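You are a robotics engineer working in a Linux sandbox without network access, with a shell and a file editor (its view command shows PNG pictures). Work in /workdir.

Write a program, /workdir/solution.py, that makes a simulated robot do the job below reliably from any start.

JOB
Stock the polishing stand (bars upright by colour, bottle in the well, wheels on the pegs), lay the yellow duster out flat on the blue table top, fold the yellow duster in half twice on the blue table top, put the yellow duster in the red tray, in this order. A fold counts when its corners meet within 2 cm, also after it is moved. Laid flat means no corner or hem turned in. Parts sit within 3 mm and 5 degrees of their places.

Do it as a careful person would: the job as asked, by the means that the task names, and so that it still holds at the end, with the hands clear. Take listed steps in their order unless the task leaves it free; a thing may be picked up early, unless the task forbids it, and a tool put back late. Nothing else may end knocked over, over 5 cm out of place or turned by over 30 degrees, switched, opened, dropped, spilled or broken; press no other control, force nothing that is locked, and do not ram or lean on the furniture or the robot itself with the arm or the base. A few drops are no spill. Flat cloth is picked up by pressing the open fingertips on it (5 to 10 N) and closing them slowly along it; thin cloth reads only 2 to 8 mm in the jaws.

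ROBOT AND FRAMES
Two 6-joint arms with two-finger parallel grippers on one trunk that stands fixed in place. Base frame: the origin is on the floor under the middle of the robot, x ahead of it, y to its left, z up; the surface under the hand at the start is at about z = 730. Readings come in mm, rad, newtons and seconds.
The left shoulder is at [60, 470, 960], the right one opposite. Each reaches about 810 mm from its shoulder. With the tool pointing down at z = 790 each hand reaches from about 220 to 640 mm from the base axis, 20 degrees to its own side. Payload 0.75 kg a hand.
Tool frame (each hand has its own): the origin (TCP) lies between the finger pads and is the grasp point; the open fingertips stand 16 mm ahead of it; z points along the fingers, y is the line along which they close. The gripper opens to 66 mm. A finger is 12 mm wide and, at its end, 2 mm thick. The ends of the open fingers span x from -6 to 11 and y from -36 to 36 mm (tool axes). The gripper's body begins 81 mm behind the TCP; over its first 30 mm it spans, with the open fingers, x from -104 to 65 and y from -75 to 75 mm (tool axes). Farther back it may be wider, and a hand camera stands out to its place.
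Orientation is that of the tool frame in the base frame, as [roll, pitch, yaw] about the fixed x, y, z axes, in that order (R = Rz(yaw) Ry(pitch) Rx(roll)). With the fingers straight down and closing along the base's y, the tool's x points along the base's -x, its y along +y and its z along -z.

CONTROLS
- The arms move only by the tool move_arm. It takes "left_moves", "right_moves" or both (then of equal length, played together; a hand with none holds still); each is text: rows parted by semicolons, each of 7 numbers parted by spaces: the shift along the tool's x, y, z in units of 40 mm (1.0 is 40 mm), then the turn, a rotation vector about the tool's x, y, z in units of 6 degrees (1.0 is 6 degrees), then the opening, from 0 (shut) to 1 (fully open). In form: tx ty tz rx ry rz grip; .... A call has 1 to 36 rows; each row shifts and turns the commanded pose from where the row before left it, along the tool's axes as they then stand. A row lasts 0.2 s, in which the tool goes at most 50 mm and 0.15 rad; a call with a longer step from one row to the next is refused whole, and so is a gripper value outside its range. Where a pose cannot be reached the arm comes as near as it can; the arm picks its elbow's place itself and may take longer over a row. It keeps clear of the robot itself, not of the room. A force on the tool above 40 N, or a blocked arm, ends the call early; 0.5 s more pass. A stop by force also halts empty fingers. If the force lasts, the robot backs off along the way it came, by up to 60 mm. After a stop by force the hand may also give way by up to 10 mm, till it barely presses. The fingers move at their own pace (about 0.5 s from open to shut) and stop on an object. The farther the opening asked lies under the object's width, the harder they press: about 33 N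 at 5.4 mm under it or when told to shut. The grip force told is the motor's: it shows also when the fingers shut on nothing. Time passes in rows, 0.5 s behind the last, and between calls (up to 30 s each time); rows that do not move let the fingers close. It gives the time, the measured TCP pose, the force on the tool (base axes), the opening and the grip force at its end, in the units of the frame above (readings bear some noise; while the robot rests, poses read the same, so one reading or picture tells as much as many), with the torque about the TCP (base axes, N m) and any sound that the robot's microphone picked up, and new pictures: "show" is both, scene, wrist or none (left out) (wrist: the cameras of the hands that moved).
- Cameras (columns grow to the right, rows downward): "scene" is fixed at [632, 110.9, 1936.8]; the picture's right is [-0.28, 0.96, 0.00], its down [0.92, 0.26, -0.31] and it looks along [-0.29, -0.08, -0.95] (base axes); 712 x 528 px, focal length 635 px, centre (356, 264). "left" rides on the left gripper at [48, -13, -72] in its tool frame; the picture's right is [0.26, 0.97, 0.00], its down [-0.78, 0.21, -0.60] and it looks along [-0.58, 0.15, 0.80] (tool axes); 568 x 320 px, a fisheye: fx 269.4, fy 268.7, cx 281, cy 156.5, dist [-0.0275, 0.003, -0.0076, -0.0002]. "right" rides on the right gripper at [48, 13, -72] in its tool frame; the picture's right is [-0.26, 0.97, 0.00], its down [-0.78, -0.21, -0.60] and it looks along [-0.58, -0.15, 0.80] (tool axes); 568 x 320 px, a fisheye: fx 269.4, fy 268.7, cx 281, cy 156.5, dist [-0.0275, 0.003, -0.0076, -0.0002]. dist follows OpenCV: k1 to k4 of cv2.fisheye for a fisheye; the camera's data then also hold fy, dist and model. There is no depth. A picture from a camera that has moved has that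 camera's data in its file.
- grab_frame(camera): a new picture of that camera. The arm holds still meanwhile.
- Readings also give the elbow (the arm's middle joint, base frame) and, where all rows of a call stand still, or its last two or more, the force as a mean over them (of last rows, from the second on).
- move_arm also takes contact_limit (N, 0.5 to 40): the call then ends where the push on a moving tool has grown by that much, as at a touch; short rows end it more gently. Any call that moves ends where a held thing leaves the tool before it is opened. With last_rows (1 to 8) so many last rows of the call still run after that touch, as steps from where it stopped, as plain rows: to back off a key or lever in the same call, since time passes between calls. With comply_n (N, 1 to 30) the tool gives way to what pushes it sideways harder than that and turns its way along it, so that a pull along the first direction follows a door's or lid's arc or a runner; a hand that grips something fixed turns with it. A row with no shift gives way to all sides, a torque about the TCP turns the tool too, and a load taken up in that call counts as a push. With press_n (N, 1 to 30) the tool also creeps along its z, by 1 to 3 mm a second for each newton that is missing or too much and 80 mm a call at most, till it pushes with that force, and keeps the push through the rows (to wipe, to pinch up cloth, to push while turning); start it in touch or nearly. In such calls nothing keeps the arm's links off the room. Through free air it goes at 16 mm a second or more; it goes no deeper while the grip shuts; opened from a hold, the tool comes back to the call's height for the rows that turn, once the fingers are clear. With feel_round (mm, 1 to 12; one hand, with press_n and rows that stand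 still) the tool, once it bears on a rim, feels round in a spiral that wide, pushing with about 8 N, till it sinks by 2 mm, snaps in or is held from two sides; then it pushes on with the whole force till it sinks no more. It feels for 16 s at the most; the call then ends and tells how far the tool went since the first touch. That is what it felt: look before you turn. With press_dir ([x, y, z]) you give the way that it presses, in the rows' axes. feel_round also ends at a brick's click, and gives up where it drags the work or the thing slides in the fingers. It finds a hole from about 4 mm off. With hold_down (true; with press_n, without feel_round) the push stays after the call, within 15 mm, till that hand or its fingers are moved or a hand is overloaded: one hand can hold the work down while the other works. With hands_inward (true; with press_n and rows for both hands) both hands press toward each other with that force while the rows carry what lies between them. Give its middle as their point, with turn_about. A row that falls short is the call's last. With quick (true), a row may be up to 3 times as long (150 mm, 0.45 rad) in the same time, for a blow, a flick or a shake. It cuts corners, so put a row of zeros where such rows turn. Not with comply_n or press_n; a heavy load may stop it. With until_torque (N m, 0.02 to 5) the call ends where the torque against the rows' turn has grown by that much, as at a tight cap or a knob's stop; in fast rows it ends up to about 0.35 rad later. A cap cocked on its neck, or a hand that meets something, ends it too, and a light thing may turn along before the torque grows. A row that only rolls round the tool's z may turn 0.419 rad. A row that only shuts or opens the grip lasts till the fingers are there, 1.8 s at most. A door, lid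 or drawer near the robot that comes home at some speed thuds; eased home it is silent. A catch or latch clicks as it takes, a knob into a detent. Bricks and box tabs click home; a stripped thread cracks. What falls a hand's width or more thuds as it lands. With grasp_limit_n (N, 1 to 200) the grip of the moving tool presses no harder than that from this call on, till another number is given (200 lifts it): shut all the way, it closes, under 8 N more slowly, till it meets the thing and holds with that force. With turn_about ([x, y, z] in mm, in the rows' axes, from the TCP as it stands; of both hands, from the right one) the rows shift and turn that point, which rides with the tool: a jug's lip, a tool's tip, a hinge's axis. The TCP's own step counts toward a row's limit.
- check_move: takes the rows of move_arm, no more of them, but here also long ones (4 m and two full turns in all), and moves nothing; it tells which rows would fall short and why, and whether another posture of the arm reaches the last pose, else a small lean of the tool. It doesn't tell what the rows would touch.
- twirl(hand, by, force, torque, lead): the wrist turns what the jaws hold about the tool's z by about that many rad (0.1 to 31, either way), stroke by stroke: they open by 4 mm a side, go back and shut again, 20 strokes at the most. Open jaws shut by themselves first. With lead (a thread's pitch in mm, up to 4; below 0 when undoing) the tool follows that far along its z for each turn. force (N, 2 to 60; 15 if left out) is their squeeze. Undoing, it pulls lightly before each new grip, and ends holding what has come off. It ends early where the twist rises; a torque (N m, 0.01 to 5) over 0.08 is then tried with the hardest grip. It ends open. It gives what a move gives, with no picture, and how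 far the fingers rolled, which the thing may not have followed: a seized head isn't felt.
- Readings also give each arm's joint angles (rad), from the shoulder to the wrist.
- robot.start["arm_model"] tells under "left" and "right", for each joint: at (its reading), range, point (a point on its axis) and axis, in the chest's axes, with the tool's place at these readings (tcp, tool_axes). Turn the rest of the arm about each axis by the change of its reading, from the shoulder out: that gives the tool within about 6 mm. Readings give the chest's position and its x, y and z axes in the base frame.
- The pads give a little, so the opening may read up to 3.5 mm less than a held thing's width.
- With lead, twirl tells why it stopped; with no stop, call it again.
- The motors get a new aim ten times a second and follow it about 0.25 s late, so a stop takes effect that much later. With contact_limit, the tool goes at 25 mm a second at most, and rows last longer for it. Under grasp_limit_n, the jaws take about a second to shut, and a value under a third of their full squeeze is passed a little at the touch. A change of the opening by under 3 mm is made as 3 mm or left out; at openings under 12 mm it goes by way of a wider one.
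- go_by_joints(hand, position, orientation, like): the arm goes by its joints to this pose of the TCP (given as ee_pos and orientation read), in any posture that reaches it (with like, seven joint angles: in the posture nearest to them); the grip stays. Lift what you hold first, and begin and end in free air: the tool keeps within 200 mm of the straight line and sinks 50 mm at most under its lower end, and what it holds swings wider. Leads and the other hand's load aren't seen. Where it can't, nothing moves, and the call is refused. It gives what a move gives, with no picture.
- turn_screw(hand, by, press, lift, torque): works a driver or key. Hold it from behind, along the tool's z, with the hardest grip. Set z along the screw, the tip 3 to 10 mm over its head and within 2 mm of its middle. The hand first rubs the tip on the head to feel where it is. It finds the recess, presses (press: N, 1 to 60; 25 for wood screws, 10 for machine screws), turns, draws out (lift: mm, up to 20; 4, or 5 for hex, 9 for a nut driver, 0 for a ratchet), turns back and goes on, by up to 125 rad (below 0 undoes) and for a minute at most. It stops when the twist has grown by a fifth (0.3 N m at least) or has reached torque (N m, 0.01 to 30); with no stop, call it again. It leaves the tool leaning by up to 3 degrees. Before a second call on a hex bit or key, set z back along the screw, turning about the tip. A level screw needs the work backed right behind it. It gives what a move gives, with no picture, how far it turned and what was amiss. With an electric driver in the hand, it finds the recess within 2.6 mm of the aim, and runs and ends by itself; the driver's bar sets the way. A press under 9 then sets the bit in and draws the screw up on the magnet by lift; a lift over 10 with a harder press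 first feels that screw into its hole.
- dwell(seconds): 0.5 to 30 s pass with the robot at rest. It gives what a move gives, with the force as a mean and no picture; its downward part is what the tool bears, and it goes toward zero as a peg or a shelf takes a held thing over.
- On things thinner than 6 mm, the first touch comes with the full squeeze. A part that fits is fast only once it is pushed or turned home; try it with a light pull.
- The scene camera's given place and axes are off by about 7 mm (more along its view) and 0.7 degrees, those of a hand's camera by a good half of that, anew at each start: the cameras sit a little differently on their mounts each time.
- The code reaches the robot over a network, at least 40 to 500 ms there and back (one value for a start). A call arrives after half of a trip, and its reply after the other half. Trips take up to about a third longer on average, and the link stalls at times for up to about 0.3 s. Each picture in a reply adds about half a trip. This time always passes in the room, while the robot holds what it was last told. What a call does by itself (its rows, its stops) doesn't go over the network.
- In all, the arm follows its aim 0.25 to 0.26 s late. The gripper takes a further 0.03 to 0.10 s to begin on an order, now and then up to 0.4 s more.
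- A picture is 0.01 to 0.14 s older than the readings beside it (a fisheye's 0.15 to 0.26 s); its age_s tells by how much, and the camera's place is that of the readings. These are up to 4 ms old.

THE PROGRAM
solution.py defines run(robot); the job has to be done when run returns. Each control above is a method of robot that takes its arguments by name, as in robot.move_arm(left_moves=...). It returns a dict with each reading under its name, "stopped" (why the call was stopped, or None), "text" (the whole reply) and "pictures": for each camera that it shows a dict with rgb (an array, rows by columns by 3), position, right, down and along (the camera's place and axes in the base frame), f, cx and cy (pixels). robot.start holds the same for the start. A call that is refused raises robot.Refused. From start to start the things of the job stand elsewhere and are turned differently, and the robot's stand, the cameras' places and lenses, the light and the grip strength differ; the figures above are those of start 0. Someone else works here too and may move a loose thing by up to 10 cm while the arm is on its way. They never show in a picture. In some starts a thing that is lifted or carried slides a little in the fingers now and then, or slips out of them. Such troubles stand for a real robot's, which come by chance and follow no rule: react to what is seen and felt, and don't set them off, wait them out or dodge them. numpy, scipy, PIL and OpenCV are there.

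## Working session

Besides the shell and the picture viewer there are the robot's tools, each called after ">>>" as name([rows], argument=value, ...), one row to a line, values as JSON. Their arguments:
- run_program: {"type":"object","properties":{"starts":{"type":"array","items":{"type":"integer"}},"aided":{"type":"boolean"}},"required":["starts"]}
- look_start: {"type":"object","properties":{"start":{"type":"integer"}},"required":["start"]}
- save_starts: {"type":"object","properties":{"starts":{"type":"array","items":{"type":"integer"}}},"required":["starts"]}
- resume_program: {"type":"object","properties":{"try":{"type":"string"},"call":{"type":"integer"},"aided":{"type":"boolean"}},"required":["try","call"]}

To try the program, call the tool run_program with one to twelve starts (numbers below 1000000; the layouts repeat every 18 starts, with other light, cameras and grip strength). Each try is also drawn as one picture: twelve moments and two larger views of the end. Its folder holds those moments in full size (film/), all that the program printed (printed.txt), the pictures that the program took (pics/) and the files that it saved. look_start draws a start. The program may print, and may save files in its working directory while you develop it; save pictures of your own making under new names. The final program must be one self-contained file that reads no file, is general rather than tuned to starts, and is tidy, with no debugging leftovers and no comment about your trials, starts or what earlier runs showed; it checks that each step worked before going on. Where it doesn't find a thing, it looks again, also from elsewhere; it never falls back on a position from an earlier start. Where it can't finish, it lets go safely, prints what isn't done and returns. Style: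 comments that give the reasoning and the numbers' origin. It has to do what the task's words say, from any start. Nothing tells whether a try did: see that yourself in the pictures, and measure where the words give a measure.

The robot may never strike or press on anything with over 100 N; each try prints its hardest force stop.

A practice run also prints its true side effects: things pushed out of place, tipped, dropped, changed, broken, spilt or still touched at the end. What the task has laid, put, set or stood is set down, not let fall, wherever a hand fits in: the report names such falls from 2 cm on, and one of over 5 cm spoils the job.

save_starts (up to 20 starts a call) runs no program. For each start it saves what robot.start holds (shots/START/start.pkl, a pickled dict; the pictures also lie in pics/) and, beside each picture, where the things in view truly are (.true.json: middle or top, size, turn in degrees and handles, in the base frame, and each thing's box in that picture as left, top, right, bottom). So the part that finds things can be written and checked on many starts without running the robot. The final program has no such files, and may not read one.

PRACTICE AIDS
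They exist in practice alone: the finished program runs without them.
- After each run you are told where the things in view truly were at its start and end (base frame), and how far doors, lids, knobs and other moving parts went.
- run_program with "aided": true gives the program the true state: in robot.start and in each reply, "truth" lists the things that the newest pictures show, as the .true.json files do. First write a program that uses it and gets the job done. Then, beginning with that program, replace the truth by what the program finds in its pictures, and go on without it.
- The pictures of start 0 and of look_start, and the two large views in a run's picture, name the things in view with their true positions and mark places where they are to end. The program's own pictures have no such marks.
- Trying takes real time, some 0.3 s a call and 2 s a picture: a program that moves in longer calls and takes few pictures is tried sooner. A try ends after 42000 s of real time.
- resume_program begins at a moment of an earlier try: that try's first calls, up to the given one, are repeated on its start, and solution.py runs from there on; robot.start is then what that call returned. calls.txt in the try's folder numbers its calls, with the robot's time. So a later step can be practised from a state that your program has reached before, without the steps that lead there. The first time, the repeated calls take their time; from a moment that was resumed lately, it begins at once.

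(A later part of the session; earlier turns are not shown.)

>>> run_program(starts=[36,37,38,39,40,41,42,43,44,45,46,47], aided=true)

```text
start 36: the program ran to its end; ended at 649 s after 296 calls; force stops 0; side effects: none; picture: runs/101_start36/film.png
truly, at the start (base frame, mm): compound bar middle [380.0, -221.0, 766.0], turned -118.0 degrees; compound bar middle [386.0, -277.0, 766.0], turned 44.0 degrees; compound bar middle [316.0, 28.0, 766.0], turned 109.0 degrees; felt wheel middle [332.0, -69.0, 739.0], turned 58.0 degrees; felt wheel middle [305.0, -216.0, 739.0], turned 76.0 degrees; felt wheel middle [303.0, -331.0, 739.0], turned 110.0 degrees; polish bottle middle [433.0, -381.0, 770.0], turned -48.0 degrees; yellow duster middle [505.0, 97.0, 750.0], its own corners [[527.0, 59.0, 731.0], [508.0, -37.0, 733.0], [458.0, 104.0, 799.0], [561.0, 197.0, 731.0]], 30% lying open; blue table top top [493.0, 80.0, 730.0], turned 90.0 degrees; red tray top [450.0, 375.0, 734.0], turned 90.0 degrees
truly, at the end (base frame, mm): compound bar middle [563.0, -142.0, 774.0], turned 90.0 degrees; compound bar middle [561.0, -203.0, 774.0], turned 91.0 degrees; compound bar middle [562.0, -261.0, 774.0], turned 90.0 degrees; felt wheel middle [500.0, -230.0, 747.0], turned 18.0 degrees; felt wheel middle [500.0, -314.0, 747.0], turned 39.0 degrees; felt wheel middle [500.0, -146.0, 747.0], turned 88.0 degrees; polish bottle middle [561.0, -330.0, 778.0], turned -15.0 degrees; yellow duster middle [444.0, 366.0, 738.0], its own corners [[376.0, 306.0, 749.0], [379.0, 290.0, 735.0], [377.0, 288.0, 738.0], [380.0, 296.0, 754.0]], 26% lying open; blue table top top [493.0, 80.0, 730.0], turned 90.0 degrees; red tray top [450.0, 375.0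, 734.0], turned 90.0 degrees; brown spares box left lid wing middle [332.0, -685.0, 731.0], turned to 0.0 degrees (shut 90.0, open 0.0); white tray middle [192.0, 682.0, 740.0], turned 0.0 degrees; brown spares box lid middle [428.0, -688.0, 731.0], turned to 0.0 degrees (shut 90.0, open 0.0); brown spares box lid flap middle [428.0, -587.0, 731.0], turned to 0.0 degrees (shut 90.0, open 0.0); brown spares box left back ear middle [322.0, -795.0, 731.0], turned to 0.0 degrees (shut 90.0, open 0.0); clothes brush middle [202.0, 870.0, 778.0], turned 14.0 degrees
truly, parts that move: brown spares box left lid wing turns from 90 (shut) to 0 (open) degrees: 0 at the start, 0 to 0 on the way, 0 at the end; brown spares box lid flap turns from 90 (shut) to 0 (open) degrees: 0 at the start, 0 to 0 on the way, 0 at the end; brown spares box lid turns from 90 (shut) to 0 (open) degrees: 0 at the start, 0 to 0 on the way, 0 at the end; brown spares box left back ear turns from 90 (shut) to 0 (open) degrees: 0 at the start, 0 to 0 on the way, 0 at the end; brown spares box right lid wing turns from 90 (shut) to 0 (open) degrees: 0 at the start, 0 to 0 on the way, 0 at the end; brown spares box back wall turns from 90 (shut) to 0 (open) degrees: -0 at the start, -0 to -0 on the way, -0 at the end; brown spares box left side turns from 90 (shut) to 0 (open) degrees: 0 at the start, 0 to 0 on the way, 0 at the end; brown spares box right back ear turns from 90 (shut) to 0 (open) degrees: 0 at the start, 0 to 0 on the way, 0 at the end

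start 37: the program ran to its end; ended at 1384 s after 538 calls; force stops 0; side effects: none; picture: runs/101_start37/film.png
truly, at the start (base frame, mm): compound bar middle [346.0, -251.0, 766.0], turned -25.0 degrees; compound bar middle [393.0, -380.0, 766.0], turned -12.0 degrees; compound bar middle [450.0, -95.0, 766.0], turned 85.0 degrees; felt wheel middle [331.0, -138.0, 739.0], turned 109.0 degrees; felt wheel middle [269.0, -234.0, 739.0], turned -90.0 degrees; felt wheel middle [272.0, -318.0, 739.0], turned 6.0 degrees; polish bottle middle [459.0, -450.0, 770.0], turned 62.0 degrees; yellow duster middle [494.0, 43.0, 746.0], its own corners [[521.0, 17.0, 731.0], [486.0, -81.0, 769.0], [434.0, 42.0, 763.0], [547.0, 149.0, 731.0]], 29% lying open; blue table top top [442.0, 30.0, 730.0], turned 90.0 degrees; red tray top [400.0, 325.0, 734.0], turned 90.0 degrees; red tray middle [400.0, 325.0, 742.0], turned -90.0 degrees
truly, at the end (base frame, mm): compound bar middle [512.0, -192.0, 774.0], turned -90.0 degrees; compound bar middle [512.0, -251.0, 774.0], turned 90.0 degrees; compound bar middle [513.0, -313.0, 774.0], turned 90.0 degrees; felt wheel middle [450.0, -364.0, 747.0], turned 70.0 degrees; felt wheel middle [450.0, -196.0, 747.0], turned -77.0 degrees; felt wheel middle [450.0, -280.0, 747.0], turned 13.0 degrees; polish bottle middle [510.0, -381.0, 778.0], turned 99.0 degrees; yellow duster middle [426.0, 44.0, 739.0], its own corners [[562.0, 182.0, 731.0], [420.0, -39.0, 754.0], [432.0, -10.0, 733.0], [385.0, -6.0, 738.0]], 33% lying open; blue table top top [442.0, 30.0, 730.0], turned 90.0 degrees; red tray top [400.0, 324.0, 734.0], turned 90.0 degrees; brown spares box left lid wing middle [282.0, -735.0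, 731.0], turned to 0.0 degrees (shut 90.0, open 0.0); brown spares box lid flap middle [378.0, -637.0, 731.0], turned to 0.0 degrees (shut 90.0, open 0.0); brown spares box lid middle [378.0, -738.0, 731.0], turned to 0.0 degrees (shut 90.0, open 0.0); white tray middle [142.0, 632.0, 740.0], turned 0.0 degrees; clothes brush middle [152.0, 820.0, 778.0], turned 14.0 degrees; brown spares box left back ear middle [272.0, -845.0, 731.0], turned to 0.0 degrees (shut 90.0, open 0.0)
truly, parts that move: brown spares box left lid wing turns from 90 (shut) to 0 (open) degrees: 0 at the start, 0 to 0 on the way, 0 at the end; brown spares box lid flap turns from 90 (shut) to 0 (open) degrees: 0 at the start, 0 to 0 on the way, 0 at the end; brown spares box lid turns from 90 (shut) to 0 (open) degrees: 0 at the start, 0 to 0 on the way, 0 at the end; brown spares box left back ear turns from 90 (shut) to 0 (open) degrees: 0 at the start, 0 to 0 on the way, 0 at the end; brown spares box right lid wing turns from 90 (shut) to 0 (open) degrees: 0 at the start, 0 to 0 on the way, 0 at the end; brown spares box back wall turns from 90 (shut) to 0 (open) degrees: -0 at the start, -0 to -0 on the way, -0 at the end; brown spares box right back ear turns from 90 (shut) to 0 (open) degrees: 0 at the start, 0 to 0 on the way, 0 at the end

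start 38: the program ran to its end; ended at 1221 s after 462 calls; force stops 0; side effects: none; picture: runs/101_start38/film.png
truly, at the start (base frame, mm): compound bar middle [365.0, -97.0, 766.0], turned -58.0 degrees; compound bar middle [350.0, -277.0, 766.0], turned -146.0 degrees; compound bar middle [358.0, 100.0, 766.0], turned -93.0 degrees; felt wheel middle [356.0, 11.0, 739.0], turned 157.0 degrees; felt wheel middle [262.0, -129.0, 739.0], turned -120.0 degrees; felt wheel middle [262.0, -318.0, 739.0], turned -33.0 degrees; polish bottle middle [355.0, -344.0, 770.0], turned -60.0 degrees; yellow duster middle [482.0, 165.0, 745.0], its own corners [[507.0, 137.0, 731.0], [481.0, 27.0, 754.0], [413.0, 162.0, 759.0], [507.0, 285.0, 731.0]], 32% lying open; blue table top top [442.0, 130.0, 730.0], turned 90.0 degrees; red tray top [400.0, 425.0, 734.0], turned 90.0 degrees; red tray middle [400.0, 425.0, 742.0], turned -90.0 degrees
truly, at the end (base frame, mm): compound bar middle [512.0, -91.0, 774.0], turned -91.0 degrees; compound bar middle [513.0, -152.0, 774.0], turned -91.0 degrees; compound bar middle [513.0, -212.0, 774.0], turned -90.0 degrees; felt wheel middle [450.0, -179.0, 747.0], turned 118.0 degrees; felt wheel middle [450.0, -265.0, 747.0], turned -170.0 degrees; felt wheel middle [450.0, -96.0, 747.0], turned 116.0 degrees; polish bottle middle [511.0, -280.0, 778.0], turned -20.0 degrees; yellow duster middle [411.0, 116.0, 734.0], its own corners [[554.0, -30.0, 731.0], [307.0, -8.0, 736.0], [266.0, 252.0, 733.0], [527.0, 257.0, 742.0]], 87% lying open; blue table top top [442.0, 130.0, 730.0], turned 90.0 degrees; red tray top [390.0, 434.0, 734.0], turned 90.0 degrees; brown spares box left lid wing middle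 [282.0, -635.0, 731.0], turned to 0.0 degrees (shut 90.0, open 0.0); brown spares box lid middle [378.0, -638.0, 731.0], turned to 0.0 degrees (shut 90.0, open 0.0); brown spares box left back ear middle [272.0, -745.0, 731.0], turned to 0.0 degrees (shut 90.0, open 0.0); brown spares box back wall middle [378.0, -745.0, 731.0], turned to -0.0 degrees (shut 90.0, open 0.0); brown spares box lid flap middle [378.0, -537.0, 731.0], turned to 0.0 degrees (shut 90.0, open 0.0); white tray middle [142.0, 732.0, 740.0], turned 0.0 degrees
truly, parts that move: brown spares box left lid wing turns from 90 (shut) to 0 (open) degrees: 0 at the start, 0 to 0 on the way, 0 at the end; brown spares box lid turns from 90 (shut) to 0 (open) degrees: 0 at the start, 0 to 0 on the way, 0 at the end; brown spares box left back ear turns from 90 (shut) to 0 (open) degrees: 0 at the start, 0 to 0 on the way, 0 at the end; brown spares box lid flap turns from 90 (shut) to 0 (open) degrees: 0 at the start, 0 to 0 on the way, 0 at the end; brown spares box back wall turns from 90 (shut) to 0 (open) degrees: -0 at the start, -0 to -0 on the way, -0 at the end; brown spares box right lid wing turns from 90 (shut) to 0 (open) degrees: 0 at the start, 0 to 0 on the way, 0 at the end

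start 39: the program ran to its end; ended at 1129 s after 459 calls; force stops 0; side effects: none; picture: runs/101_start39/film.png
truly, at the start (base frame, mm): compound bar middle [408.0, 40.0, 766.0], turned 84.0 degrees; compound bar middle [397.0, -142.0, 766.0], turned -137.0 degrees; compound bar middle [400.0, 148.0, 766.0], turned -72.0 degrees; felt wheel middle [334.0, 76.0, 739.0], turned -101.0 degrees; felt wheel middle [392.0, -36.0, 739.0], turned 82.0 degrees; felt wheel middle [315.0, -138.0, 739.0], turned 66.0 degrees; polish bottle middle [335.0, -211.0, 770.0], turned -4.0 degrees; yellow duster middle [527.0, 267.0, 745.0], its own corners [[549.0, 228.0, 731.0], [515.0, 124.0, 733.0], [478.0, 260.0, 764.0], [602.0, 371.0, 731.0]], 30% lying open; blue table top top [493.0, 230.0, 730.0], turned 90.0 degrees; red tray top [450.0, 525.0, 734.0], turned 90.0 degrees; red tray middle [450.0, 525.0, 742.0], turned -90.0 degrees
truly, at the end (base frame, mm): compound bar middle [562.0, 7.0, 774.0], turned 90.0 degrees; compound bar middle [563.0, -51.0, 774.0], turned -90.0 degrees; compound bar middle [563.0, -111.0, 774.0], turned -90.0 degrees; felt wheel middle [500.0, -80.0, 747.0], turned -143.0 degrees; felt wheel middle [500.0, -163.0, 747.0], turned 45.0 degrees; felt wheel middle [500.0, 4.0, 747.0], turned 112.0 degrees; polish bottle middle [561.0, -179.0, 778.0], turned -2.0 degrees; yellow duster middle [444.0, 254.0, 737.0], its own corners [[624.0, 354.0, 737.0], [469.0, 164.0, 733.0], [271.0, 184.0, 741.0], [460.0, 165.0, 731.0]], 40% lying open; blue table top top [493.0, 230.0, 730.0], turned 90.0 degrees; red tray top [450.0, 525.0, 734.0], turned 90.0 degrees; brown spares box left back ear middle [322.0, -645.0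, 731.0], turned to 0.0 degrees (shut 90.0, open 0.0); brown spares box left lid wing middle [332.0, -535.0, 731.0], turned to 0.0 degrees (shut 90.0, open 0.0); brown spares box left side middle [321.0, -757.0, 731.0], turned to 0.0 degrees (shut 90.0, open 0.0); brown spares box back wall middle [428.0, -645.0, 731.0], turned to -0.0 degrees (shut 90.0, open 0.0); brown spares box lid middle [428.0, -538.0, 731.0], turned to 0.0 degrees (shut 90.0, open 0.0); brown spares box middle [428.0, -757.0, 731.0], turned 0.0 degrees
truly, parts that move: brown spares box left back ear turns from 90 (shut) to 0 (open) degrees: 0 at the start, 0 to 0 on the way, 0 at the end; brown spares box left lid wing turns from 90 (shut) to 0 (open) degrees: 0 at the start, 0 to 0 on the way, 0 at the end; brown spares box left side turns from 90 (shut) to 0 (open) degrees: 0 at the start, 0 to 0 on the way, 0 at the end; brown spares box back wall turns from 90 (shut) to 0 (open) degrees: -0 at the start, -0 to -0 on the way, -0 at the end; brown spares box lid turns from 90 (shut) to 0 (open) degrees: 0 at the start, 0 to 0 on the way, 0 at the end; brown spares box lid flap turns from 90 (shut) to 0 (open) degrees: 0 at the start, 0 to 0 on the way, 0 at the end; brown spares box right lid wing turns from 90 (shut) to 0 (open) degrees: 0 at the start, 0 to 0 on the way, 0 at the end; brown spares box front wall turns from 90 (shut) to 0 (open) degrees: -0 at the start, -0 to -0 on the way, -0 at the end

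start 40: the program ran to its end; ended at 1265 s after 495 calls; force stops 0; side effects: none; picture: runs/101_start40/film.png
truly, at the start (base frame, mm): compound bar middle [313.0, -194.0, 766.0], turned -53.0 degrees; compound bar middle [411.0, -243.0, 766.0], turned 65.0 degrees; compound bar middle [345.0, 22.0, 766.0], turned -35.0 degrees; felt wheel middle [321.0, -43.0, 739.0], turned -92.0 degrees; felt wheel middle [394.0, -142.0, 739.0], turned 127.0 degrees; felt wheel middle [308.0, -267.0, 739.0], turned -152.0 degrees; polish bottle middle [435.0, -299.0, 770.0], turned -135.0 degrees; yellow duster middle [404.0, 155.0, 745.0], its own corners [[432.0, 129.0, 731.0], [417.0, 13.0, 736.0], [339.0, 176.0, 763.0], [452.0, 263.0, 731.0]], 30% lying open; blue table top top [493.0, 130.0, 730.0], turned 90.0 degrees; red tray top [450.0, 425.0, 734.0], turned 90.0 degrees
truly, at the end (base frame, mm): compound bar middle [562.0, -91.0, 774.0], turned 90.0 degrees; compound bar middle [563.0, -152.0, 774.0], turned -90.0 degrees; compound bar middle [562.0, -212.0, 774.0], turned -89.0 degrees; felt wheel middle [500.0, -180.0, 747.0], turned -120.0 degrees; felt wheel middle [501.0, -264.0, 747.0], turned 103.0 degrees; felt wheel middle [500.0, -96.0, 747.0], turned 178.0 degrees; polish bottle middle [561.0, -279.0, 778.0], turned -110.0 degrees; yellow duster middle [384.0, 94.0, 738.0], its own corners [[352.0, 238.0, 737.0], [316.0, 208.0, 731.0], [309.0, -62.0, 731.0], [378.0, -20.0, 758.0]], 50% lying open; blue table top top [493.0, 130.0, 730.0], turned 90.0 degrees; red tray top [450.0, 425.0, 734.0], turned 90.0 degrees; brown spares box left lid wing middle [332.0, -635.0, 731.0], turned to 0.0 degrees (shut 90.0, open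 0.0); white tray middle [192.0, 732.0, 740.0], turned 0.0 degrees; brown spares box left back ear middle [322.0, -745.0, 731.0], turned to 0.0 degrees (shut 90.0, open 0.0); brown spares box lid middle [428.0, -638.0, 731.0], turned to 0.0 degrees (shut 90.0, open 0.0); brown spares box lid flap middle [428.0, -537.0, 731.0], turned to 0.0 degrees (shut 90.0, open 0.0); brown spares box back wall middle [428.0, -745.0, 731.0], turned to -0.0 degrees (shut 90.0, open 0.0)
truly, parts that move: brown spares box left lid wing turns from 90 (shut) to 0 (open) degrees: 0 at the start, 0 to 0 on the way, 0 at the end; brown spares box left back ear turns from 90 (shut) to 0 (open) degrees: 0 at the start, 0 to 0 on the way, 0 at the end; brown spares box lid turns from 90 (shut) to 0 (open) degrees: 0 at the start, 0 to 0 on the way, 0 at the end; brown spares box back wall turns from 90 (shut) to 0 (open) degrees: -0 at the start, -0 to -0 on the way, -0 at the end; brown spares box lid flap turns from 90 (shut) to 0 (open) degrees: 0 at the start, 0 to 0 on the way, 0 at the end; brown spares box right lid wing turns from 90 (shut) to 0 (open) degrees: 0 at the start, 0 to 0 on the way, 0 at the end; brown spares box left side turns from 90 (shut) to 0 (open) degrees: 0 at the start, 0 to 0 on the way, 0 at the end

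start 41: the program ran to its end; ended at 581 s after 282 calls; force stops 0; side effects: none; picture: runs/101_start41/film.png
truly, at the start (base frame, mm): compound bar middle [318.0, -245.0, 766.0], turned -79.0 degrees; compound bar middle [332.0, -351.0, 766.0], turned 146.0 degrees; compound bar middle [345.0, -90.0, 766.0], turned 83.0 degrees; felt wheel middle [267.0, -38.0, 739.0], turned -105.0 degrees; felt wheel middle [268.0, -180.0, 739.0], turned -95.0 degrees; felt wheel middle [254.0, -360.0, 739.0], turned 106.0 degrees; polish bottle middle [379.0, -293.0, 770.0], turned -7.0 degrees; yellow duster middle [478.0, 50.0, 744.0], its own corners [[484.0, 11.0, 731.0], [457.0, -85.0, 732.0], [430.0, 81.0, 763.0], [550.0, 176.0, 731.0]], 30% lying open; blue table top top [442.0, 30.0, 730.0], turned 90.0 degrees; red tray top [400.0, 325.0, 734.0], turned 90.0 degrees; red tray middle [400.0, 325.0, 742.0], turned -90.0 degrees
truly, at the end (base frame, mm): compound bar middle [512.0, -191.0, 774.0], turned -91.0 degrees; compound bar middle [512.0, -252.0, 774.0], turned -90.0 degrees; compound bar middle [513.0, -312.0, 774.0], turned 90.0 degrees; felt wheel middle [450.0, -280.0, 747.0], turned -87.0 degrees; felt wheel middle [450.0, -364.0, 747.0], turned -80.0 degrees; felt wheel middle [451.0, -196.0, 747.0], turned 89.0 degrees; polish bottle middle [511.0, -380.0, 778.0], turned 9.0 degrees; yellow duster middle [397.0, 324.0, 740.0], its own corners [[333.0, 254.0, 751.0], [331.0, 258.0, 735.0], [326.0, 256.0, 736.0], [334.0, 255.0, 739.0]], 25% lying open; blue table top top [442.0, 30.0, 730.0], turned 90.0 degrees; red tray top [400.0, 325.0, 734.0], turned 90.0 degrees; brown spares box left lid wing middle [282.0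, -735.0, 731.0], turned to 0.0 degrees (shut 90.0, open 0.0); brown spares box lid flap middle [378.0, -636.0, 731.0], turned to 0.0 degrees (shut 90.0, open 0.0); brown spares box lid middle [378.0, -738.0, 731.0], turned to 0.0 degrees (shut 90.0, open 0.0); white tray middle [142.0, 632.0, 740.0], turned 0.0 degrees; clothes brush middle [152.0, 820.0, 778.0], turned 14.0 degrees; brown spares box left back ear middle [272.0, -845.0, 731.0], turned to 0.0 degrees (shut 90.0, open 0.0)
truly, parts that move: brown spares box left lid wing turns from 90 (shut) to 0 (open) degrees: 0 at the start, 0 to 0 on the way, 0 at the end; brown spares box lid flap turns from 90 (shut) to 0 (open) degrees: 0 at the start, 0 to 0 on the way, 0 at the end; brown spares box lid turns from 90 (shut) to 0 (open) degrees: 0 at the start, 0 to 0 on the way, 0 at the end; brown spares box left back ear turns from 90 (shut) to 0 (open) degrees: 0 at the start, 0 to 0 on the way, 0 at the end; brown spares box right lid wing turns from 90 (shut) to 0 (open) degrees: 0 at the start, 0 to 0 on the way, 0 at the end; brown spares box back wall turns from 90 (shut) to 0 (open) degrees: -0 at the start, -0 to -0 on the way, -0 at the end; brown spares box right back ear turns from 90 (shut) to 0 (open) degrees: 0 at the start, 0 to 0 on the way, 0 at the end

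start 42: the program ran to its end; ended at 1516 s after 525 calls; force stops 0; side effects: none; picture: runs/101_start42/film.png
truly, at the start (base frame, mm): compound bar middle [270.0, -117.0, 766.0], turned 112.0 degrees; compound bar middle [383.0, -219.0, 766.0], turned -3.0 degrees; compound bar middle [321.0, 54.0, 766.0], turned -34.0 degrees; felt wheel middle [253.0, 27.0, 739.0], turned -88.0 degrees; felt wheel middle [255.0, -198.0, 739.0], turned 69.0 degrees; felt wheel middle [274.0, -278.0, 739.0], turned 18.0 degrees; polish bottle middle [344.0, -304.0, 770.0], turned 123.0 degrees; yellow duster middle [466.0, 169.0, 747.0], its own corners [[489.0, 138.0, 731.0], [419.0, 59.0, 762.0], [417.0, 203.0, 785.0], [535.0, 276.0, 731.0]], 24% lying open; blue table top top [442.0, 130.0, 730.0], turned 90.0 degrees; red tray top [400.0, 425.0, 734.0], turned 90.0 degrees; red tray middle [400.0, 425.0, 742.0], turned -90.0 degrees
truly, at the end (base frame, mm): compound bar middle [512.0, -92.0, 774.0], turned 89.0 degrees; compound bar middle [512.0, -152.0, 774.0], turned 90.0 degrees; compound bar middle [512.0, -212.0, 774.0], turned 90.0 degrees; felt wheel middle [449.0, -180.0, 747.0], turned -74.0 degrees; felt wheel middle [450.0, -96.0, 747.0], turned 88.0 degrees; felt wheel middle [450.0, -264.0, 747.0], turned 15.0 degrees; polish bottle middle [510.0, -279.0, 778.0], turned 146.0 degrees; yellow duster middle [400.0, 110.0, 734.0], its own corners [[441.0, 263.0, 747.0], [279.0, 225.0, 731.0], [273.0, -49.0, 731.0], [549.0, 9.0, 731.0]], 81% lying open; blue table top top [442.0, 130.0, 730.0], turned 90.0 degrees; red tray top [400.0, 425.0, 734.0], turned 90.0 degrees; brown spares box left lid wing middle [282.0, -635.0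, 731.0], turned to 0.0 degrees (shut 90.0, open 0.0); brown spares box lid middle [378.0, -638.0, 731.0], turned to 0.0 degrees (shut 90.0, open 0.0); brown spares box left back ear middle [272.0, -745.0, 731.0], turned to 0.0 degrees (shut 90.0, open 0.0); brown spares box lid flap middle [378.0, -537.0, 731.0], turned to 0.0 degrees (shut 90.0, open 0.0); brown spares box back wall middle [378.0, -745.0, 731.0], turned to -0.0 degrees (shut 90.0, open 0.0); white tray middle [142.0, 732.0, 740.0], turned 0.0 degrees
truly, parts that move: brown spares box left lid wing turns from 90 (shut) to 0 (open) degrees: 0 at the start, 0 to 0 on the way, 0 at the end; brown spares box lid turns from 90 (shut) to 0 (open) degrees: 0 at the start, 0 to 0 on the way, 0 at the end; brown spares box left back ear turns from 90 (shut) to 0 (open) degrees: 0 at the start, 0 to 0 on the way, 0 at the end; brown spares box lid flap turns from 90 (shut) to 0 (open) degrees: 0 at the start, 0 to 0 on the way, 0 at the end; brown spares box back wall turns from 90 (shut) to 0 (open) degrees: -0 at the start, -0 to -0 on the way, -0 at the end; brown spares box right lid wing turns from 90 (shut) to 0 (open) degrees: 0 at the start, 0 to 0 on the way, 0 at the end

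start 43: the program ran to its end; ended at 1074 s after 444 calls; force stops 0; side effects: none; picture: runs/101_start43/film.png
truly, at the start (base frame, mm): compound bar middle [200.0, -67.0, 766.0], turned -53.0 degrees; compound bar middle [324.0, -287.0, 766.0], turned -116.0 degrees; compound bar middle [327.0, -80.0, 766.0], turned -99.0 degrees; felt wheel middle [246.0, 30.0, 739.0], turned -53.0 degrees; felt wheel middle [318.0, -196.0, 739.0], turned 88.0 degrees; felt wheel middle [236.0, -333.0, 739.0], turned 119.0 degrees; polish bottle middle [335.0, -372.0, 770.0], turned 44.0 degrees; yellow duster middle [428.0, 96.0, 746.0], its own corners [[445.0, 62.0, 731.0], [417.0, -46.0, 733.0], [407.0, 166.0, 766.0], [493.0, 189.0, 731.0]], 31% lying open; blue table top top [393.0, 80.0, 730.0], turned 90.0 degrees; red tray top [350.0, 375.0, 734.0], turned 90.0 degrees; brown spares box lid flap middle [328.0, -587.0, 731.0], turned to 0.0 degrees (shut 90.0, open 0.0); red tray middle [350.0, 375.0, 742.0], turned -90.0 degrees; brown spares box right lid wing middle [424.0, -685.0, 731.0], turned to 0.0 degrees (shut 90.0, open 0.0); brown spares box lid middle [328.0, -688.0, 731.0], turned to 0.0 degrees (shut 90.0, open 0.0); brown spares box right back ear middle [434.0, -795.0, 731.0], turned to 0.0 degrees (shut 90.0, open 0.0); brown spares box left lid wing middle [232.0, -685.0, 731.0], turned to 0.0 degrees (shut 90.0, open 0.0)
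truly, at the end (base frame, mm): compound bar middle [462.0, -142.0, 774.0], turned -89.0 degrees; compound bar middle [463.0, -201.0, 774.0], turned -90.0 degrees; compound bar middle [462.0, -262.0, 774.0], turned -88.0 degrees; felt wheel middle [400.0, -230.0, 747.0], turned -49.0 degrees; felt wheel middle [399.0, -146.0, 747.0], turned 63.0 degrees; felt wheel middle [401.0, -314.0, 747.0], turned -100.0 degrees; polish bottle middle [461.0, -330.0, 778.0], turned 66.0 degrees; yellow duster middle [343.0, 379.0, 739.0], its own corners [[278.0, 322.0, 748.0], [274.0, 310.0, 751.0], [264.0, 319.0, 739.0], [271.0, 312.0, 735.0]], 26% lying open; blue table top top [393.0, 80.0, 730.0], turned 90.0 degrees; red tray top [350.0, 375.0, 734.0], turned 90.0 degrees; brown spares box left lid wing middle [232.0, -685.0, 731.0], turned to 0.0 degrees (shut 90.0, open 0.0); brown spares box lid flap middle [328.0, -587.0, 731.0], turned to 0.0 degrees (shut 90.0, open 0.0); brown spares box lid middle [328.0, -688.0, 731.0], turned to 0.0 degrees (shut 90.0, open 0.0); brown spares box right lid wing middle [424.0, -685.0, 731.0], turned to 0.0 degrees (shut 90.0, open 0.0); brown spares box left back ear middle [222.0, -795.0, 731.0], turned to 0.0 degrees (shut 90.0, open 0.0); brown spares box back wall middle [328.0, -795.0, 731.0], turned to -0.0 degrees (shut 90.0, open 0.0)
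truly, parts that move: brown spares box lid flap turns from 90 (shut) to 0 (open) degrees: 0 at the start, 0 to 0 on the way, 0 at the end; brown spares box right lid wing turns from 90 (shut) to 0 (open) degrees: 0 at the start, 0 to 0 on the way, 0 at the end; brown spares box lid turns from 90 (shut) to 0 (open) degrees: 0 at the start, 0 to 0 on the way, 0 at the end; brown spares box right back ear turns from 90 (shut) to 0 (open) degrees: 0 at the start, 0 to 0 on the way, 0 at the end; brown spares box left lid wing turns from 90 (shut) to 0 (open) degrees: 0 at the start, 0 to 0 on the way, 0 at the end; brown spares box left back ear turns from 90 (shut) to 0 (open) degrees: 0 at the start, 0 to 0 on the way, 0 at the end; brown spares box back wall turns from 90 (shut) to 0 (open) degrees: -0 at the start, -0 to -0 on the way, -0 at the end

start 44: the program ran to its end; ended at 1162 s after 457 calls; force stops 0; side effects: none; picture: runs/101_start44/film.png
truly, at the start (base frame, mm): compound bar middle [299.0, -40.0, 766.0], turned -81.0 degrees; compound bar middle [442.0, -165.0, 766.0], turned 36.0 degrees; compound bar middle [427.0, -28.0, 766.0], turned -56.0 degrees; felt wheel middle [317.0, 35.0, 739.0], turned 20.0 degrees; felt wheel middle [316.0, -105.0, 739.0], turned 102.0 degrees; felt wheel middle [308.0, -230.0, 739.0], turned 75.0 degrees; polish bottle middle [445.0, -232.0, 770.0], turned 38.0 degrees; yellow duster middle [460.0, 188.0, 746.0], its own corners [[466.0, 164.0, 731.0], [401.0, 97.0, 770.0], [427.0, 218.0, 760.0], [536.0, 281.0, 731.0]], 31% lying open; blue table top top [493.0, 180.0, 730.0], turned 90.0 degrees; red tray top [450.0, 475.0, 734.0], turned 90.0 degrees; red tray middle [450.0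, 475.0, 742.0], turned -90.0 degrees
truly, at the end (base frame, mm): compound bar middle [562.0, -43.0, 774.0], turned 90.0 degrees; compound bar middle [435.0, -197.0, 746.0], turned 87.0 degrees; compound bar middle [427.0, -28.0, 766.0], turned -56.0 degrees; felt wheel middle [328.0, 11.0, 739.0], turned 8.0 degrees; felt wheel middle [316.0, -105.0, 739.0], turned 102.0 degrees; felt wheel middle [308.0, -230.0, 739.0], turned 75.0 degrees; polish bottle middle [445.0, -232.0, 770.0], turned 38.0 degrees; yellow duster middle [436.0, 467.0, 739.0], its own corners [[372.0, 392.0, 750.0], [390.0, 419.0, 741.0], [368.0, 395.0, 735.0], [363.0, 400.0, 735.0]], 25% lying open; blue table top top [493.0, 180.0, 730.0], turned 90.0 degrees; red tray top [450.0, 475.0, 734.0], turned 90.0 degrees; brown spares box left back ear middle [322.0, -695.0, 731.0], turned to 0.0 degrees (shut 90.0, open 0.0); brown spares box left lid wing middle [332.0, -585.0, 731.0], turned to 0.0 degrees (shut 90.0, open 0.0); brown spares box lid middle [428.0, -588.0, 731.0], turned to 0.0 degrees (shut 90.0, open 0.0); brown spares box back wall middle [428.0, -695.0, 731.0], turned to -0.0 degrees (shut 90.0, open 0.0); white tray middle [192.0, 782.0, 740.0], turned 0.0 degrees; brown spares box left side middle [321.0, -807.0, 731.0], turned to 0.0 degrees (shut 90.0, open 0.0)
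truly, parts that move: brown spares box left back ear turns from 90 (shut) to 0 (open) degrees: 0 at the start, 0 to 0 on the way, 0 at the end; brown spares box left lid wing turns from 90 (shut) to 0 (open) degrees: 0 at the start, 0 to 0 on the way, 0 at the end; brown spares box lid turns from 90 (shut) to 0 (open) degrees: 0 at the start, 0 to 0 on the way, 0 at the end; brown spares box back wall turns from 90 (shut) to 0 (open) degrees: -0 at the start, -0 to -0 on the way, -0 at the end; brown spares box left side turns from 90 (shut) to 0 (open) degrees: 0 at the start, 0 to 0 on the way, 0 at the end; brown spares box lid flap turns from 90 (shut) to 0 (open) degrees: 0 at the start, 0 to 0 on the way, 0 at the end; brown spares box right lid wing turns from 90 (shut) to 0 (open) degrees: 0 at the start, 0 to 0 on the way, 0 at the end

start 45: the program ran to its end; ended at 1226 s after 464 calls; force stops 0; side effects: none; picture: runs/101_start45/film.png
truly, at the start (base frame, mm): compound bar middle [372.0, -272.0, 766.0], turned 15.0 degrees; compound bar middle [363.0, -360.0, 766.0], turned -35.0 degrees; compound bar middle [322.0, -59.0, 766.0], turned -48.0 degrees; felt wheel middle [277.0, -144.0, 739.0], turned 109.0 degrees; felt wheel middle [259.0, -286.0, 739.0], turned 177.0 degrees; felt wheel middle [280.0, -378.0, 739.0], turned -36.0 degrees; polish bottle middle [404.0, -430.0, 770.0], turned -168.0 degrees; yellow duster middle [470.0, 35.0, 748.0], its own corners [[487.0, 1.0, 731.0], [444.0, -106.0, 731.0], [395.0, 50.0, 757.0], [547.0, 127.0, 731.0]], 32% lying open; blue table top top [442.0, 30.0, 730.0], turned 90.0 degrees; red tray top [400.0, 325.0, 734.0], turned 90.0 degrees; red tray middle [400.0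, 325.0, 742.0], turned -90.0 degrees
truly, at the end (base frame, mm): compound bar middle [513.0, -191.0, 774.0], turned 90.0 degrees; compound bar middle [511.0, -252.0, 774.0], turned 89.0 degrees; compound bar middle [512.0, -312.0, 774.0], turned -89.0 degrees; felt wheel middle [451.0, -280.0, 747.0], turned 119.0 degrees; felt wheel middle [450.0, -197.0, 747.0], turned 164.0 degrees; felt wheel middle [450.0, -364.0, 747.0], turned -32.0 degrees; polish bottle middle [510.0, -379.0, 778.0], turned -127.0 degrees; yellow duster middle [365.0, -10.0, 738.0], its own corners [[305.0, 135.0, 731.0], [499.0, 64.0, 742.0], [460.0, -122.0, 739.0], [368.0, -103.0, 740.0]], 57% lying open; blue table top top [442.0, 30.0, 730.0], turned 90.0 degrees; red tray top [400.0, 325.0, 734.0], turned 90.0 degrees; brown spares box lid flap middle [378.0, -637.0, 731.0], turned to 0.0 degrees (shut 90.0, open 0.0); brown spares box left lid wing middle [282.0, -735.0, 731.0], turned to 0.0 degrees (shut 90.0, open 0.0); white tray middle [142.0, 632.0, 740.0], turned 0.0 degrees; brown spares box lid middle [378.0, -738.0, 731.0], turned to 0.0 degrees (shut 90.0, open 0.0); clothes brush middle [152.0, 820.0, 778.0], turned 14.0 degrees; folded blue shorts middle [180.0, 844.0, 754.0], turned 1.0 degrees
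truly, parts that move: brown spares box left lid wing turns from 90 (shut) to 0 (open) degrees: 0 at the start, 0 to 0 on the way, 0 at the end; brown spares box lid flap turns from 90 (shut) to 0 (open) degrees: 0 at the start, 0 to 0 on the way, 0 at the end; brown spares box lid turns from 90 (shut) to 0 (open) degrees: 0 at the start, 0 to 0 on the way, 0 at the end; brown spares box left back ear turns from 90 (shut) to 0 (open) degrees: 0 at the start, 0 to 0 on the way, 0 at the end; brown spares box right lid wing turns from 90 (shut) to 0 (open) degrees: 0 at the start, 0 to 0 on the way, 0 at the end; brown spares box back wall turns from 90 (shut) to 0 (open) degrees: -0 at the start, -0 to -0 on the way, -0 at the end; brown spares box right back ear turns from 90 (shut) to 0 (open) degrees: 0 at the start, 0 to 0 on the way, 0 at the end

start 46: the program ran to its end; ended at 1339 s after 519 calls; force stops 0; side effects: none; picture: runs/101_start46/film.png
truly, at the start (base frame, mm): compound bar middle [349.0, -169.0, 766.0], turned 67.0 degrees; compound bar middle [390.0, -274.0, 766.0], turned -53.0 degrees; compound bar middle [391.0, -39.0, 766.0], turned -106.0 degrees; felt wheel middle [259.0, -108.0, 739.0], turned 2.0 degrees; felt wheel middle [256.0, -188.0, 739.0], turned 94.0 degrees; felt wheel middle [317.0, -275.0, 739.0], turned 72.0 degrees; polish bottle middle [299.0, -360.0, 770.0], turned -42.0 degrees; yellow duster middle [465.0, 96.0, 748.0], its own corners [[476.0, 79.0, 731.0], [472.0, -24.0, 731.0], [410.0, 77.0, 790.0], [485.0, 240.0, 731.0]], 27% lying open; blue table top top [442.0, 80.0, 730.0], turned 90.0 degrees; red tray top [400.0, 375.0, 734.0], turned 90.0 degrees; red tray middle [400.0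, 375.0, 742.0], turned -90.0 degrees
truly, at the end (base frame, mm): compound bar middle [512.0, -142.0, 774.0], turned 91.0 degrees; compound bar middle [512.0, -201.0, 774.0], turned 91.0 degrees; compound bar middle [512.0, -262.0, 774.0], turned -91.0 degrees; felt wheel middle [451.0, -230.0, 747.0], turned -8.0 degrees; felt wheel middle [450.0, -146.0, 747.0], turned 73.0 degrees; felt wheel middle [450.0, -314.0, 747.0], turned 55.0 degrees; polish bottle middle [511.0, -330.0, 778.0], turned -16.0 degrees; yellow duster middle [443.0, 107.0, 738.0], its own corners [[467.0, 62.0, 741.0], [281.0, 3.0, 743.0], [425.0, 23.0, 731.0], [571.0, 243.0, 731.0]], 56% lying open; blue table top top [442.0, 80.0, 730.0], turned 90.0 degrees; red tray top [400.0, 375.0, 734.0], turned 90.0 degrees; brown spares box left lid wing middle [282.0, -685.0, 731.0], turned to 0.0 degrees (shut 90.0, open 0.0); brown spares box lid middle [378.0, -688.0, 731.0], turned to 0.0 degrees (shut 90.0, open 0.0); brown spares box lid flap middle [378.0, -586.0, 731.0], turned to 0.0 degrees (shut 90.0, open 0.0); brown spares box left back ear middle [272.0, -795.0, 731.0], turned to 0.0 degrees (shut 90.0, open 0.0); white tray middle [142.0, 682.0, 740.0], turned 0.0 degrees; brown spares box back wall middle [378.0, -795.0, 731.0], turned to -0.0 degrees (shut 90.0, open 0.0)
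truly, parts that move: brown spares box left lid wing turns from 90 (shut) to 0 (open) degrees: 0 at the start, 0 to 0 on the way, 0 at the end; brown spares box lid flap turns from 90 (shut) to 0 (open) degrees: 0 at the start, 0 to 0 on the way, 0 at the end; brown spares box lid turns from 90 (shut) to 0 (open) degrees: 0 at the start, 0 to 0 on the way, 0 at the end; brown spares box left back ear turns from 90 (shut) to 0 (open) degrees: 0 at the start, 0 to 0 on the way, 0 at the end; brown spares box back wall turns from 90 (shut) to 0 (open) degrees: -0 at the start, -0 to -0 on the way, -0 at the end; brown spares box right lid wing turns from 90 (shut) to 0 (open) degrees: 0 at the start, 0 to 0 on the way, 0 at the end; brown spares box left side turns from 90 (shut) to 0 (open) degrees: 0 at the start, 0 to 0 on the way, 0 at the end; brown spares box right back ear turns from 90 (shut) to 0 (open) degrees: 0 at the start, 0 to 0 on the way, 0 at the end

start 47: the program ran to its end; ended at 1312 s after 521 calls; force stops 0; side effects: none; picture: runs/101_start47/film.png
truly, at the start (base frame, mm): compound bar middle [374.0, -143.0, 766.0], turned 156.0 degrees; compound bar middle [361.0, -228.0, 766.0], turned 18.0 degrees; compound bar middle [430.0, 13.0, 766.0], turned -6.0 degrees; felt wheel middle [282.0, 23.0, 739.0], turned -19.0 degrees; felt wheel middle [260.0, -155.0, 739.0], turned -120.0 degrees; felt wheel middle [264.0, -259.0, 739.0], turned 150.0 degrees; polish bottle middle [434.0, -336.0, 770.0], turned -125.0 degrees; yellow duster middle [459.0, 154.0, 748.0], its own corners [[475.0, 131.0, 731.0], [453.0, 34.0, 754.0], [429.0, 177.0, 804.0], [534.0, 258.0, 731.0]], 31% lying open; blue table top top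 [442.0, 130.0, 730.0], turned 90.0 degrees; red tray top [400.0, 425.0, 734.0], turned 90.0 degrees; red tray middle [400.0, 425.0, 742.0], turned -90.0 degrees
truly, at the end (base frame, mm): compound bar middle [511.0, -92.0, 774.0], turned 90.0 degrees; compound bar middle [513.0, -152.0, 774.0], turned 90.0 degrees; compound bar middle [512.0, -211.0, 774.0], turned 92.0 degrees; felt wheel middle [451.0, -264.0, 747.0], turned -88.0 degrees; felt wheel middle [450.0, -95.0, 747.0], turned 28.0 degrees; felt wheel middle [450.0, -180.0, 747.0], turned 162.0 degrees; polish bottle middle [510.0, -281.0, 778.0], turned -87.0 degrees; yellow duster middle [424.0, 152.0, 738.0], its own corners [[553.0, 309.0, 731.0], [447.0, 92.0, 731.0], [266.0, 49.0, 731.0], [407.0, 70.0, 742.0]], 37% lying open; blue table top top [442.0, 130.0, 730.0], turned 90.0 degrees; red tray top [400.0, 425.0, 734.0], turned 90.0 degrees; brown spares box left lid wing middle [282.0, -635.0, 731.0], turned to 0.0 degrees (shut 90.0, open 0.0); brown spares box lid middle [378.0, -638.0, 731.0], turned to 0.0 degrees (shut 90.0, open 0.0); brown spares box left back ear middle [272.0, -745.0, 731.0], turned to 0.0 degrees (shut 90.0, open 0.0); brown spares box back wall middle [378.0, -745.0, 731.0], turned to -0.0 degrees (shut 90.0, open 0.0); brown spares box lid flap middle [378.0, -537.0, 731.0], turned to 0.0 degrees (shut 90.0, open 0.0); white tray middle [142.0, 732.0, 740.0], turned 0.0 degrees
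truly, parts that move: brown spares box left lid wing turns from 90 (shut) to 0 (open) degrees: 0 at the start, 0 to 0 on the way, 0 at the end; brown spares box left back ear turns from 90 (shut) to 0 (open) degrees: 0 at the start, 0 to 0 on the way, 0 at the end; brown spares box lid turns from 90 (shut) to 0 (open) degrees: 0 at the start, 0 to 0 on the way, 0 at the end; brown spares box back wall turns from 90 (shut) to 0 (open) degrees: -0 at the start, -0 to -0 on the way, -0 at the end; brown spares box lid flap turns from 90 (shut) to 0 (open) degrees: 0 at the start, 0 to 0 on the way, 0 at the end; brown spares box right lid wing turns from 90 (shut) to 0 (open) degrees: 0 at the start, 0 to 0 on the way, 0 at the end; brown spares box left side turns from 90 (shut) to 0 (open) degrees: 0 at the start, 0 to 0 on the way, 0 at the end
```

```bash
cd /workdir && python3 dev/seq.py 101 2>&1 | cut -c1-330 | head -60; grep '\] = ' runs/101_*/out.txt | cut -c1-260; grep -h 'RSS' runs/101_*/out.txt | cut -c1-200
```

```text
36 29T55W69W99I99 FLAT
37 29T43W71L91F101 FLAT29T40T41W54T45T43T35R35W45T36W!36W94I93F97I97 FLAT!47T48T
38 31T!33T59T36T32T32T40W47F!47F62I63L95I96 FLAT!95L93F64I65W85I85F46I46W88I
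39 30T76F71R71W56T59T55T39T40R44W!44T!44T35T52T39T38T34T30T40T32T25T39T
40 29T60L100I101 FLAT30T58W!57W!58T54W55R57W58T33T57T33T52T49W69W94I93L89I89O
41 30T40T56W100 FLAT
42 24T44W66W68W69W67W66W65F58W74L76F!77L74L74F99T38T35T61T34T50T42W74F
43 30T54T40T33T55T41W46T59T48W65W69W84L!85L97 FLAT
44 29T51R46T46W63T35T52W93F49I49L95L93F57L96 FLAT!95L94F55L98I98 FLAT!
45 32T45T39T52R42T53T50R45W!48T31T47T42T34T38T42T!43W73L!70T43W66W!67W!67W
46 26T44T39T45W37T53T53W65R65W60T39W!39W59W91I93F76L96 FLAT!39T52W52L!35T56T
47 29T62W97I96 FLAT28T25R26T26T37W!37W55T59W67R67T60T41T40T38T43T35W55T41T
runs/101_start36/out.txt:[252 534s 819w] = fold_across [[-66, 150, 1], [-67, -142, 1], [-69, -146, 3], [-69, 140, 2]] top 14 GAP [(5, 4), (10, 10)] [148. 294.] short 5 fill 0.995 3 True
runs/101_start36/out.txt:[265 562s 872w] = curled CLOTH [[350, 7, 8], [335, -71, 1], [332, -75, 4], [340, -5, 16]] top 30.00 open 0.25
runs/101_start36/out.txt:[278 604s 933w] = fold_along [[-64, -69, 16], [-69, -65, 1], [-71, -68, 2], [-68, -73, 16]] top 21 GAP [17  8] [147. 147.] short 6 fill 1.000 0 True
runs/101_start36/out.txt:[291 637s 1023w] = into_tray [[-71, -55, 19], [-69, -71, 5], [-71, -73, 8], [-67, -65, 24]] top 24 GAP [21 18] [147. 151.] short 6 fill 0.996 2 True
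runs/101_start37/out.txt:[271 578s 863w] = fold_across [[-75, -144, 15], [-74, 141, 6], [-70, 147, 2], [-71, -147, 9]] top 16 GAP [(8, 7), (8, 5)] [147. 295.] short 6 fill 1.000 2 True
runs/101_start37/out.txt:[284 608s 932w] = curled CLOTH [[326, -110, 15], [397, -108, 19], [377, -94, 13], [330, -113, 9]] top 37.00 open 0.26
runs/101_start37/out.txt:[296 640s 996w] = fold_along [[-76, -73, 14], [8, -75, 12], [20, -55, 9], [-72, -76, 8]] top 39 GAP [98 98] [147. 148.] short 15 fill 0.991 -3 True
runs/101_start37/out.txt:[309 672s 1081w] = into_tray [[-74, -75, 19], [2, -74, 19], [-6, -53, 10], [-71, -80, 13]] top 46 GAP [76 76] [148. 156.] short 18 fill 1.049 -11 False
runs/101_start37/out.txt:[497 1260s 2436w] = fold_across [[-62, -152, 5], [-57, -137, 3], [-69, 149, 1], [-48, 124, 1]] top 18 GAP [(16, 16), (32, 32)] [146. 294.] short 14 fill 0.990 2 True
runs/101_start37/out.txt:[511 1300s 2547w] = fold_along [[-69, -141, 4], [-55, -128, 3], [-54, 152, 1], [-9, 126, 1]] top 35 GAP [(19, 19), (51, 51)] [145. 278.] short 13 fill 0.988 -35 False
runs/101_start38/out.txt:[350 858s 1314w] = fold_across [[-141, 144, 2], [136, 150, 4], [134, -143, 1], [-122, -128, 15]] top 17 GAP [] [281. 290.] short 8 fill 0.987 -2 False
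runs/101_start40/out.txt:[236 490s 674w] = fold_across [[-74, -141, 6], [-44, -133, 12], [-70, 144, 1], [-73, 147, 1]] top 18 GAP [(32, 31), (4, 4)] [145. 294.] short 10 fill 0.995 6 True
runs/101_start40/out.txt:[249 518s 740w] = curled CLOTH [[336, -20, 7], [365, -10, 10], [375, 49, 20], [409, -2, 27]] top 47.00 open 0.28
runs/101_start40/out.txt:[261 549s 794w] = fold_along [[-88, -74, 9], [-58, -67, 10], [-38, -4, 20], [-8, -71, 15]] top 48 GAP [87 86] [173. 158.] short 59 fill 0.919 5 False
runs/101_start41/out.txt:[239 479s 698w] = fold_across [[-66, 149, 1], [-70, -146, 1], [-74, -151, 1], [-72, 146, 5]] top 14 GAP [(6, 6), (8, 7)] [146. 296.] short 6 fill 0.996 1 True
runs/101_start41/out.txt:[252 507s 761w] = curled CLOTH [[332, -32, 20], [325, -110, 1], [321, -114, 1], [335, -115, 21]] top 39.00 open 0.24
runs/101_start41/out.txt:[264 539s 825w] = fold_along [[-68, -75, 16], [-74, -66, 1], [-79, -70, 2], [-69, -72, 4]] top 26 GAP [18 12] [148. 142.] short 14 fill 1.002 0 True
runs/101_start41/out.txt:[277 571s 902w] = into_tray [[-69, -71, 21], [-71, -67, 5], [-76, -69, 6], [-68, -70, 9]] top 29 GAP [17  8] [148. 143.] short 10 fill 1.003 2 True
runs/101_start43/out.txt:[401 972s 1613w] = fold_across [[-62, 142, 1], [-71, 144, 4], [-72, -140, 2], [-63, -140, 1]] top 16 GAP [(10, 9), (9, 9)] [149. 293.] short 6 fill 0.993 0 True
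runs/101_start43/out.txt:[414 1000s 1700w] = curled CLOTH [[337, -20, 20], [326, -58, 32], [316, -67, 2], [323, -68, 1]] top 32.00 open 0.26
runs/101_start43/out.txt:[426 1032s 1793w] = fold_along [[-57, -71, 16], [-69, -75, 13], [-79, -62, 2], [-72, -62, 1]] top 24 GAP [28 24] [154. 150.] short 14 fill 0.988 0 True
runs/101_start43/out.txt:[439 1064s 1908w] = into_tray [[-60, -62, 18], [-63, -74, 21], [-74, -66, 9], [-66, -72, 5]] top 32 GAP [18 14] [150. 147.] short 12 fill 0.990 -6 True
runs/101_start44/out.txt:[295 762s 1448w] = fold_across [[146, 140, 6], [144, -136, 1], [-133, -142, 1], [-140, 145, 2]] top 22 GAP [] [285. 289.] short 5 fill 0.983 2 False
runs/101_start44/out.txt:[367 975s 2027w] = fold_across [[-133, 145, 1], [129, 131, 1], [147, -148, 7], [-136, -142, 1]] top 16 GAP [] [291. 290.] short 11 fill 0.986 0 False
runs/101_start44/out.txt:[383 1027s 2216w] = fold_across [[-66, 144, 10], [-51, 132, 13], [-53, -152, 5], [-63, -144, 1]] top 24 GAP [(19, 19), (13, 13)] [146. 291.] short 10 fill 0.984 0 True
runs/101_start44/out.txt:[396 1053s 2282w] = curled CLOTH [[348, 30, 18], [371, 60, 7], [346, 34, 1], [336, 41, 1]] top 34.00 open 0.26
runs/101_start44/out.txt:[408 1084s 2362w] = fold_along [[-65, -74, 15], [-41, -50, 7], [-65, -70, 1], [-75, -62, 1]] top 23 GAP [37 36] [149. 148.] short 10 fill 0.995 1 True
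runs/101_start44/out.txt:[421 1114s 2459w] = into_tray [[-61, -76, 20], [-44, -48, 11], [-65, -73, 5], [-70, -68, 5]] top 27 GAP [34 33] [149. 148.] short 12 fill 0.988 -1 True
runs/101_start46/out.txt:[430 1085s 2060w] = fold_across [[-69, 135, 18], [-67, -134, 14], [-64, -142, 5], [-58, 148, 1]] top 19 GAP [(13, 9), (24, 17)] [146. 291.] short 10 fill 0.988 3 True
runs/101_start46/out.txt:[444 1118s 2174w] = fold_along [[167, 67, 9], [-98, 9, 1], [-177, 40, 3], [-19, 9, 1]] top 28 GAP [(85, 85), (79, 79)] [331. 125.] short 78 fill 0.796 44 False
runs/101_start47/out.txt:[262 546s 720w] = fold_across [[-57, -144, 1], [-63, 149, 1], [-70, 150, 6], [-66, -139, 4]] top 17 GAP [(9, 7), (12, 11)] [147. 292.] short 10 fill 0.994 5 True
runs/101_start47/out.txt:[275 574s 781w] = curled CLOTH [[351, -41, 1], [350, 0, 37], [339, -38, 6], [340, -37, 3]] top 55.00 open 0.26
runs/101_start47/out.txt:[287 606s 838w] = fold_along [[-57, -73, 1], [-63, -53, 13], [-69, -70, 3], [-71, -67, 2]] top 40 GAP [24 21] [146. 153.] short 11 fill 0.988 3 True
runs/101_start47/out.txt:[300 637s 927w] = into_tray [[-58, -75, 5], [-71, -29, 16], [-75, -60, 6], [-72, -69, 7]] top 41 GAP [49 48] [146. 165.] short 15 fill 0.978 -5 False
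[183 311s 326w] bed [413.6  78.3] RSS 221
[296 649s 1031w] STAND [] RSS 221
[191 331s 353w] bed [412.   32.4] RSS 221
[538 1384s 2724w] STAND [] RSS 221
[189 346s 361w] bed [412.  129.1] RSS 221
[462 1220s 2178w] STAND [] RSS 221
[209 375s 384w] bed [413.7 231.8] RSS 221
[459 1129s 2059w] STAND [] RSS 221
[184 329s 350w] bed [420.7 130.9] RSS 222
[495 1265s 2470w] STAND [] RSS 222
[183 296s 314w] bed [412.  34.] RSS 222
[282 581s 909w] STAND [] RSS 222
[190 355s 356w] bed [412.  125.9] RSS 222
[525 1515s 3193w] STAND [] RSS 222
[203 341s 359w] bed [412.   78.9] RSS 212
[444 1074s 1916w] STAND [] RSS 212
[107 187s 211w] bed [414.5 181. ] RSS 221
[457 1162s 2513w] STAND ['a bar is not in the stand'] RSS 221
[179 318s 340w] bed [412.   29.7] RSS 214
[464 1226s 2307w] STAND [] RSS 214
[185 307s 328w] bed [412.   80.2] RSS 221
[519 1339s 2746w] STAND [] RSS 221
[210 386s 399w] bed [412.  126.1] RSS 222
[521 1312s 2604w] STAND [] RSS 222
```

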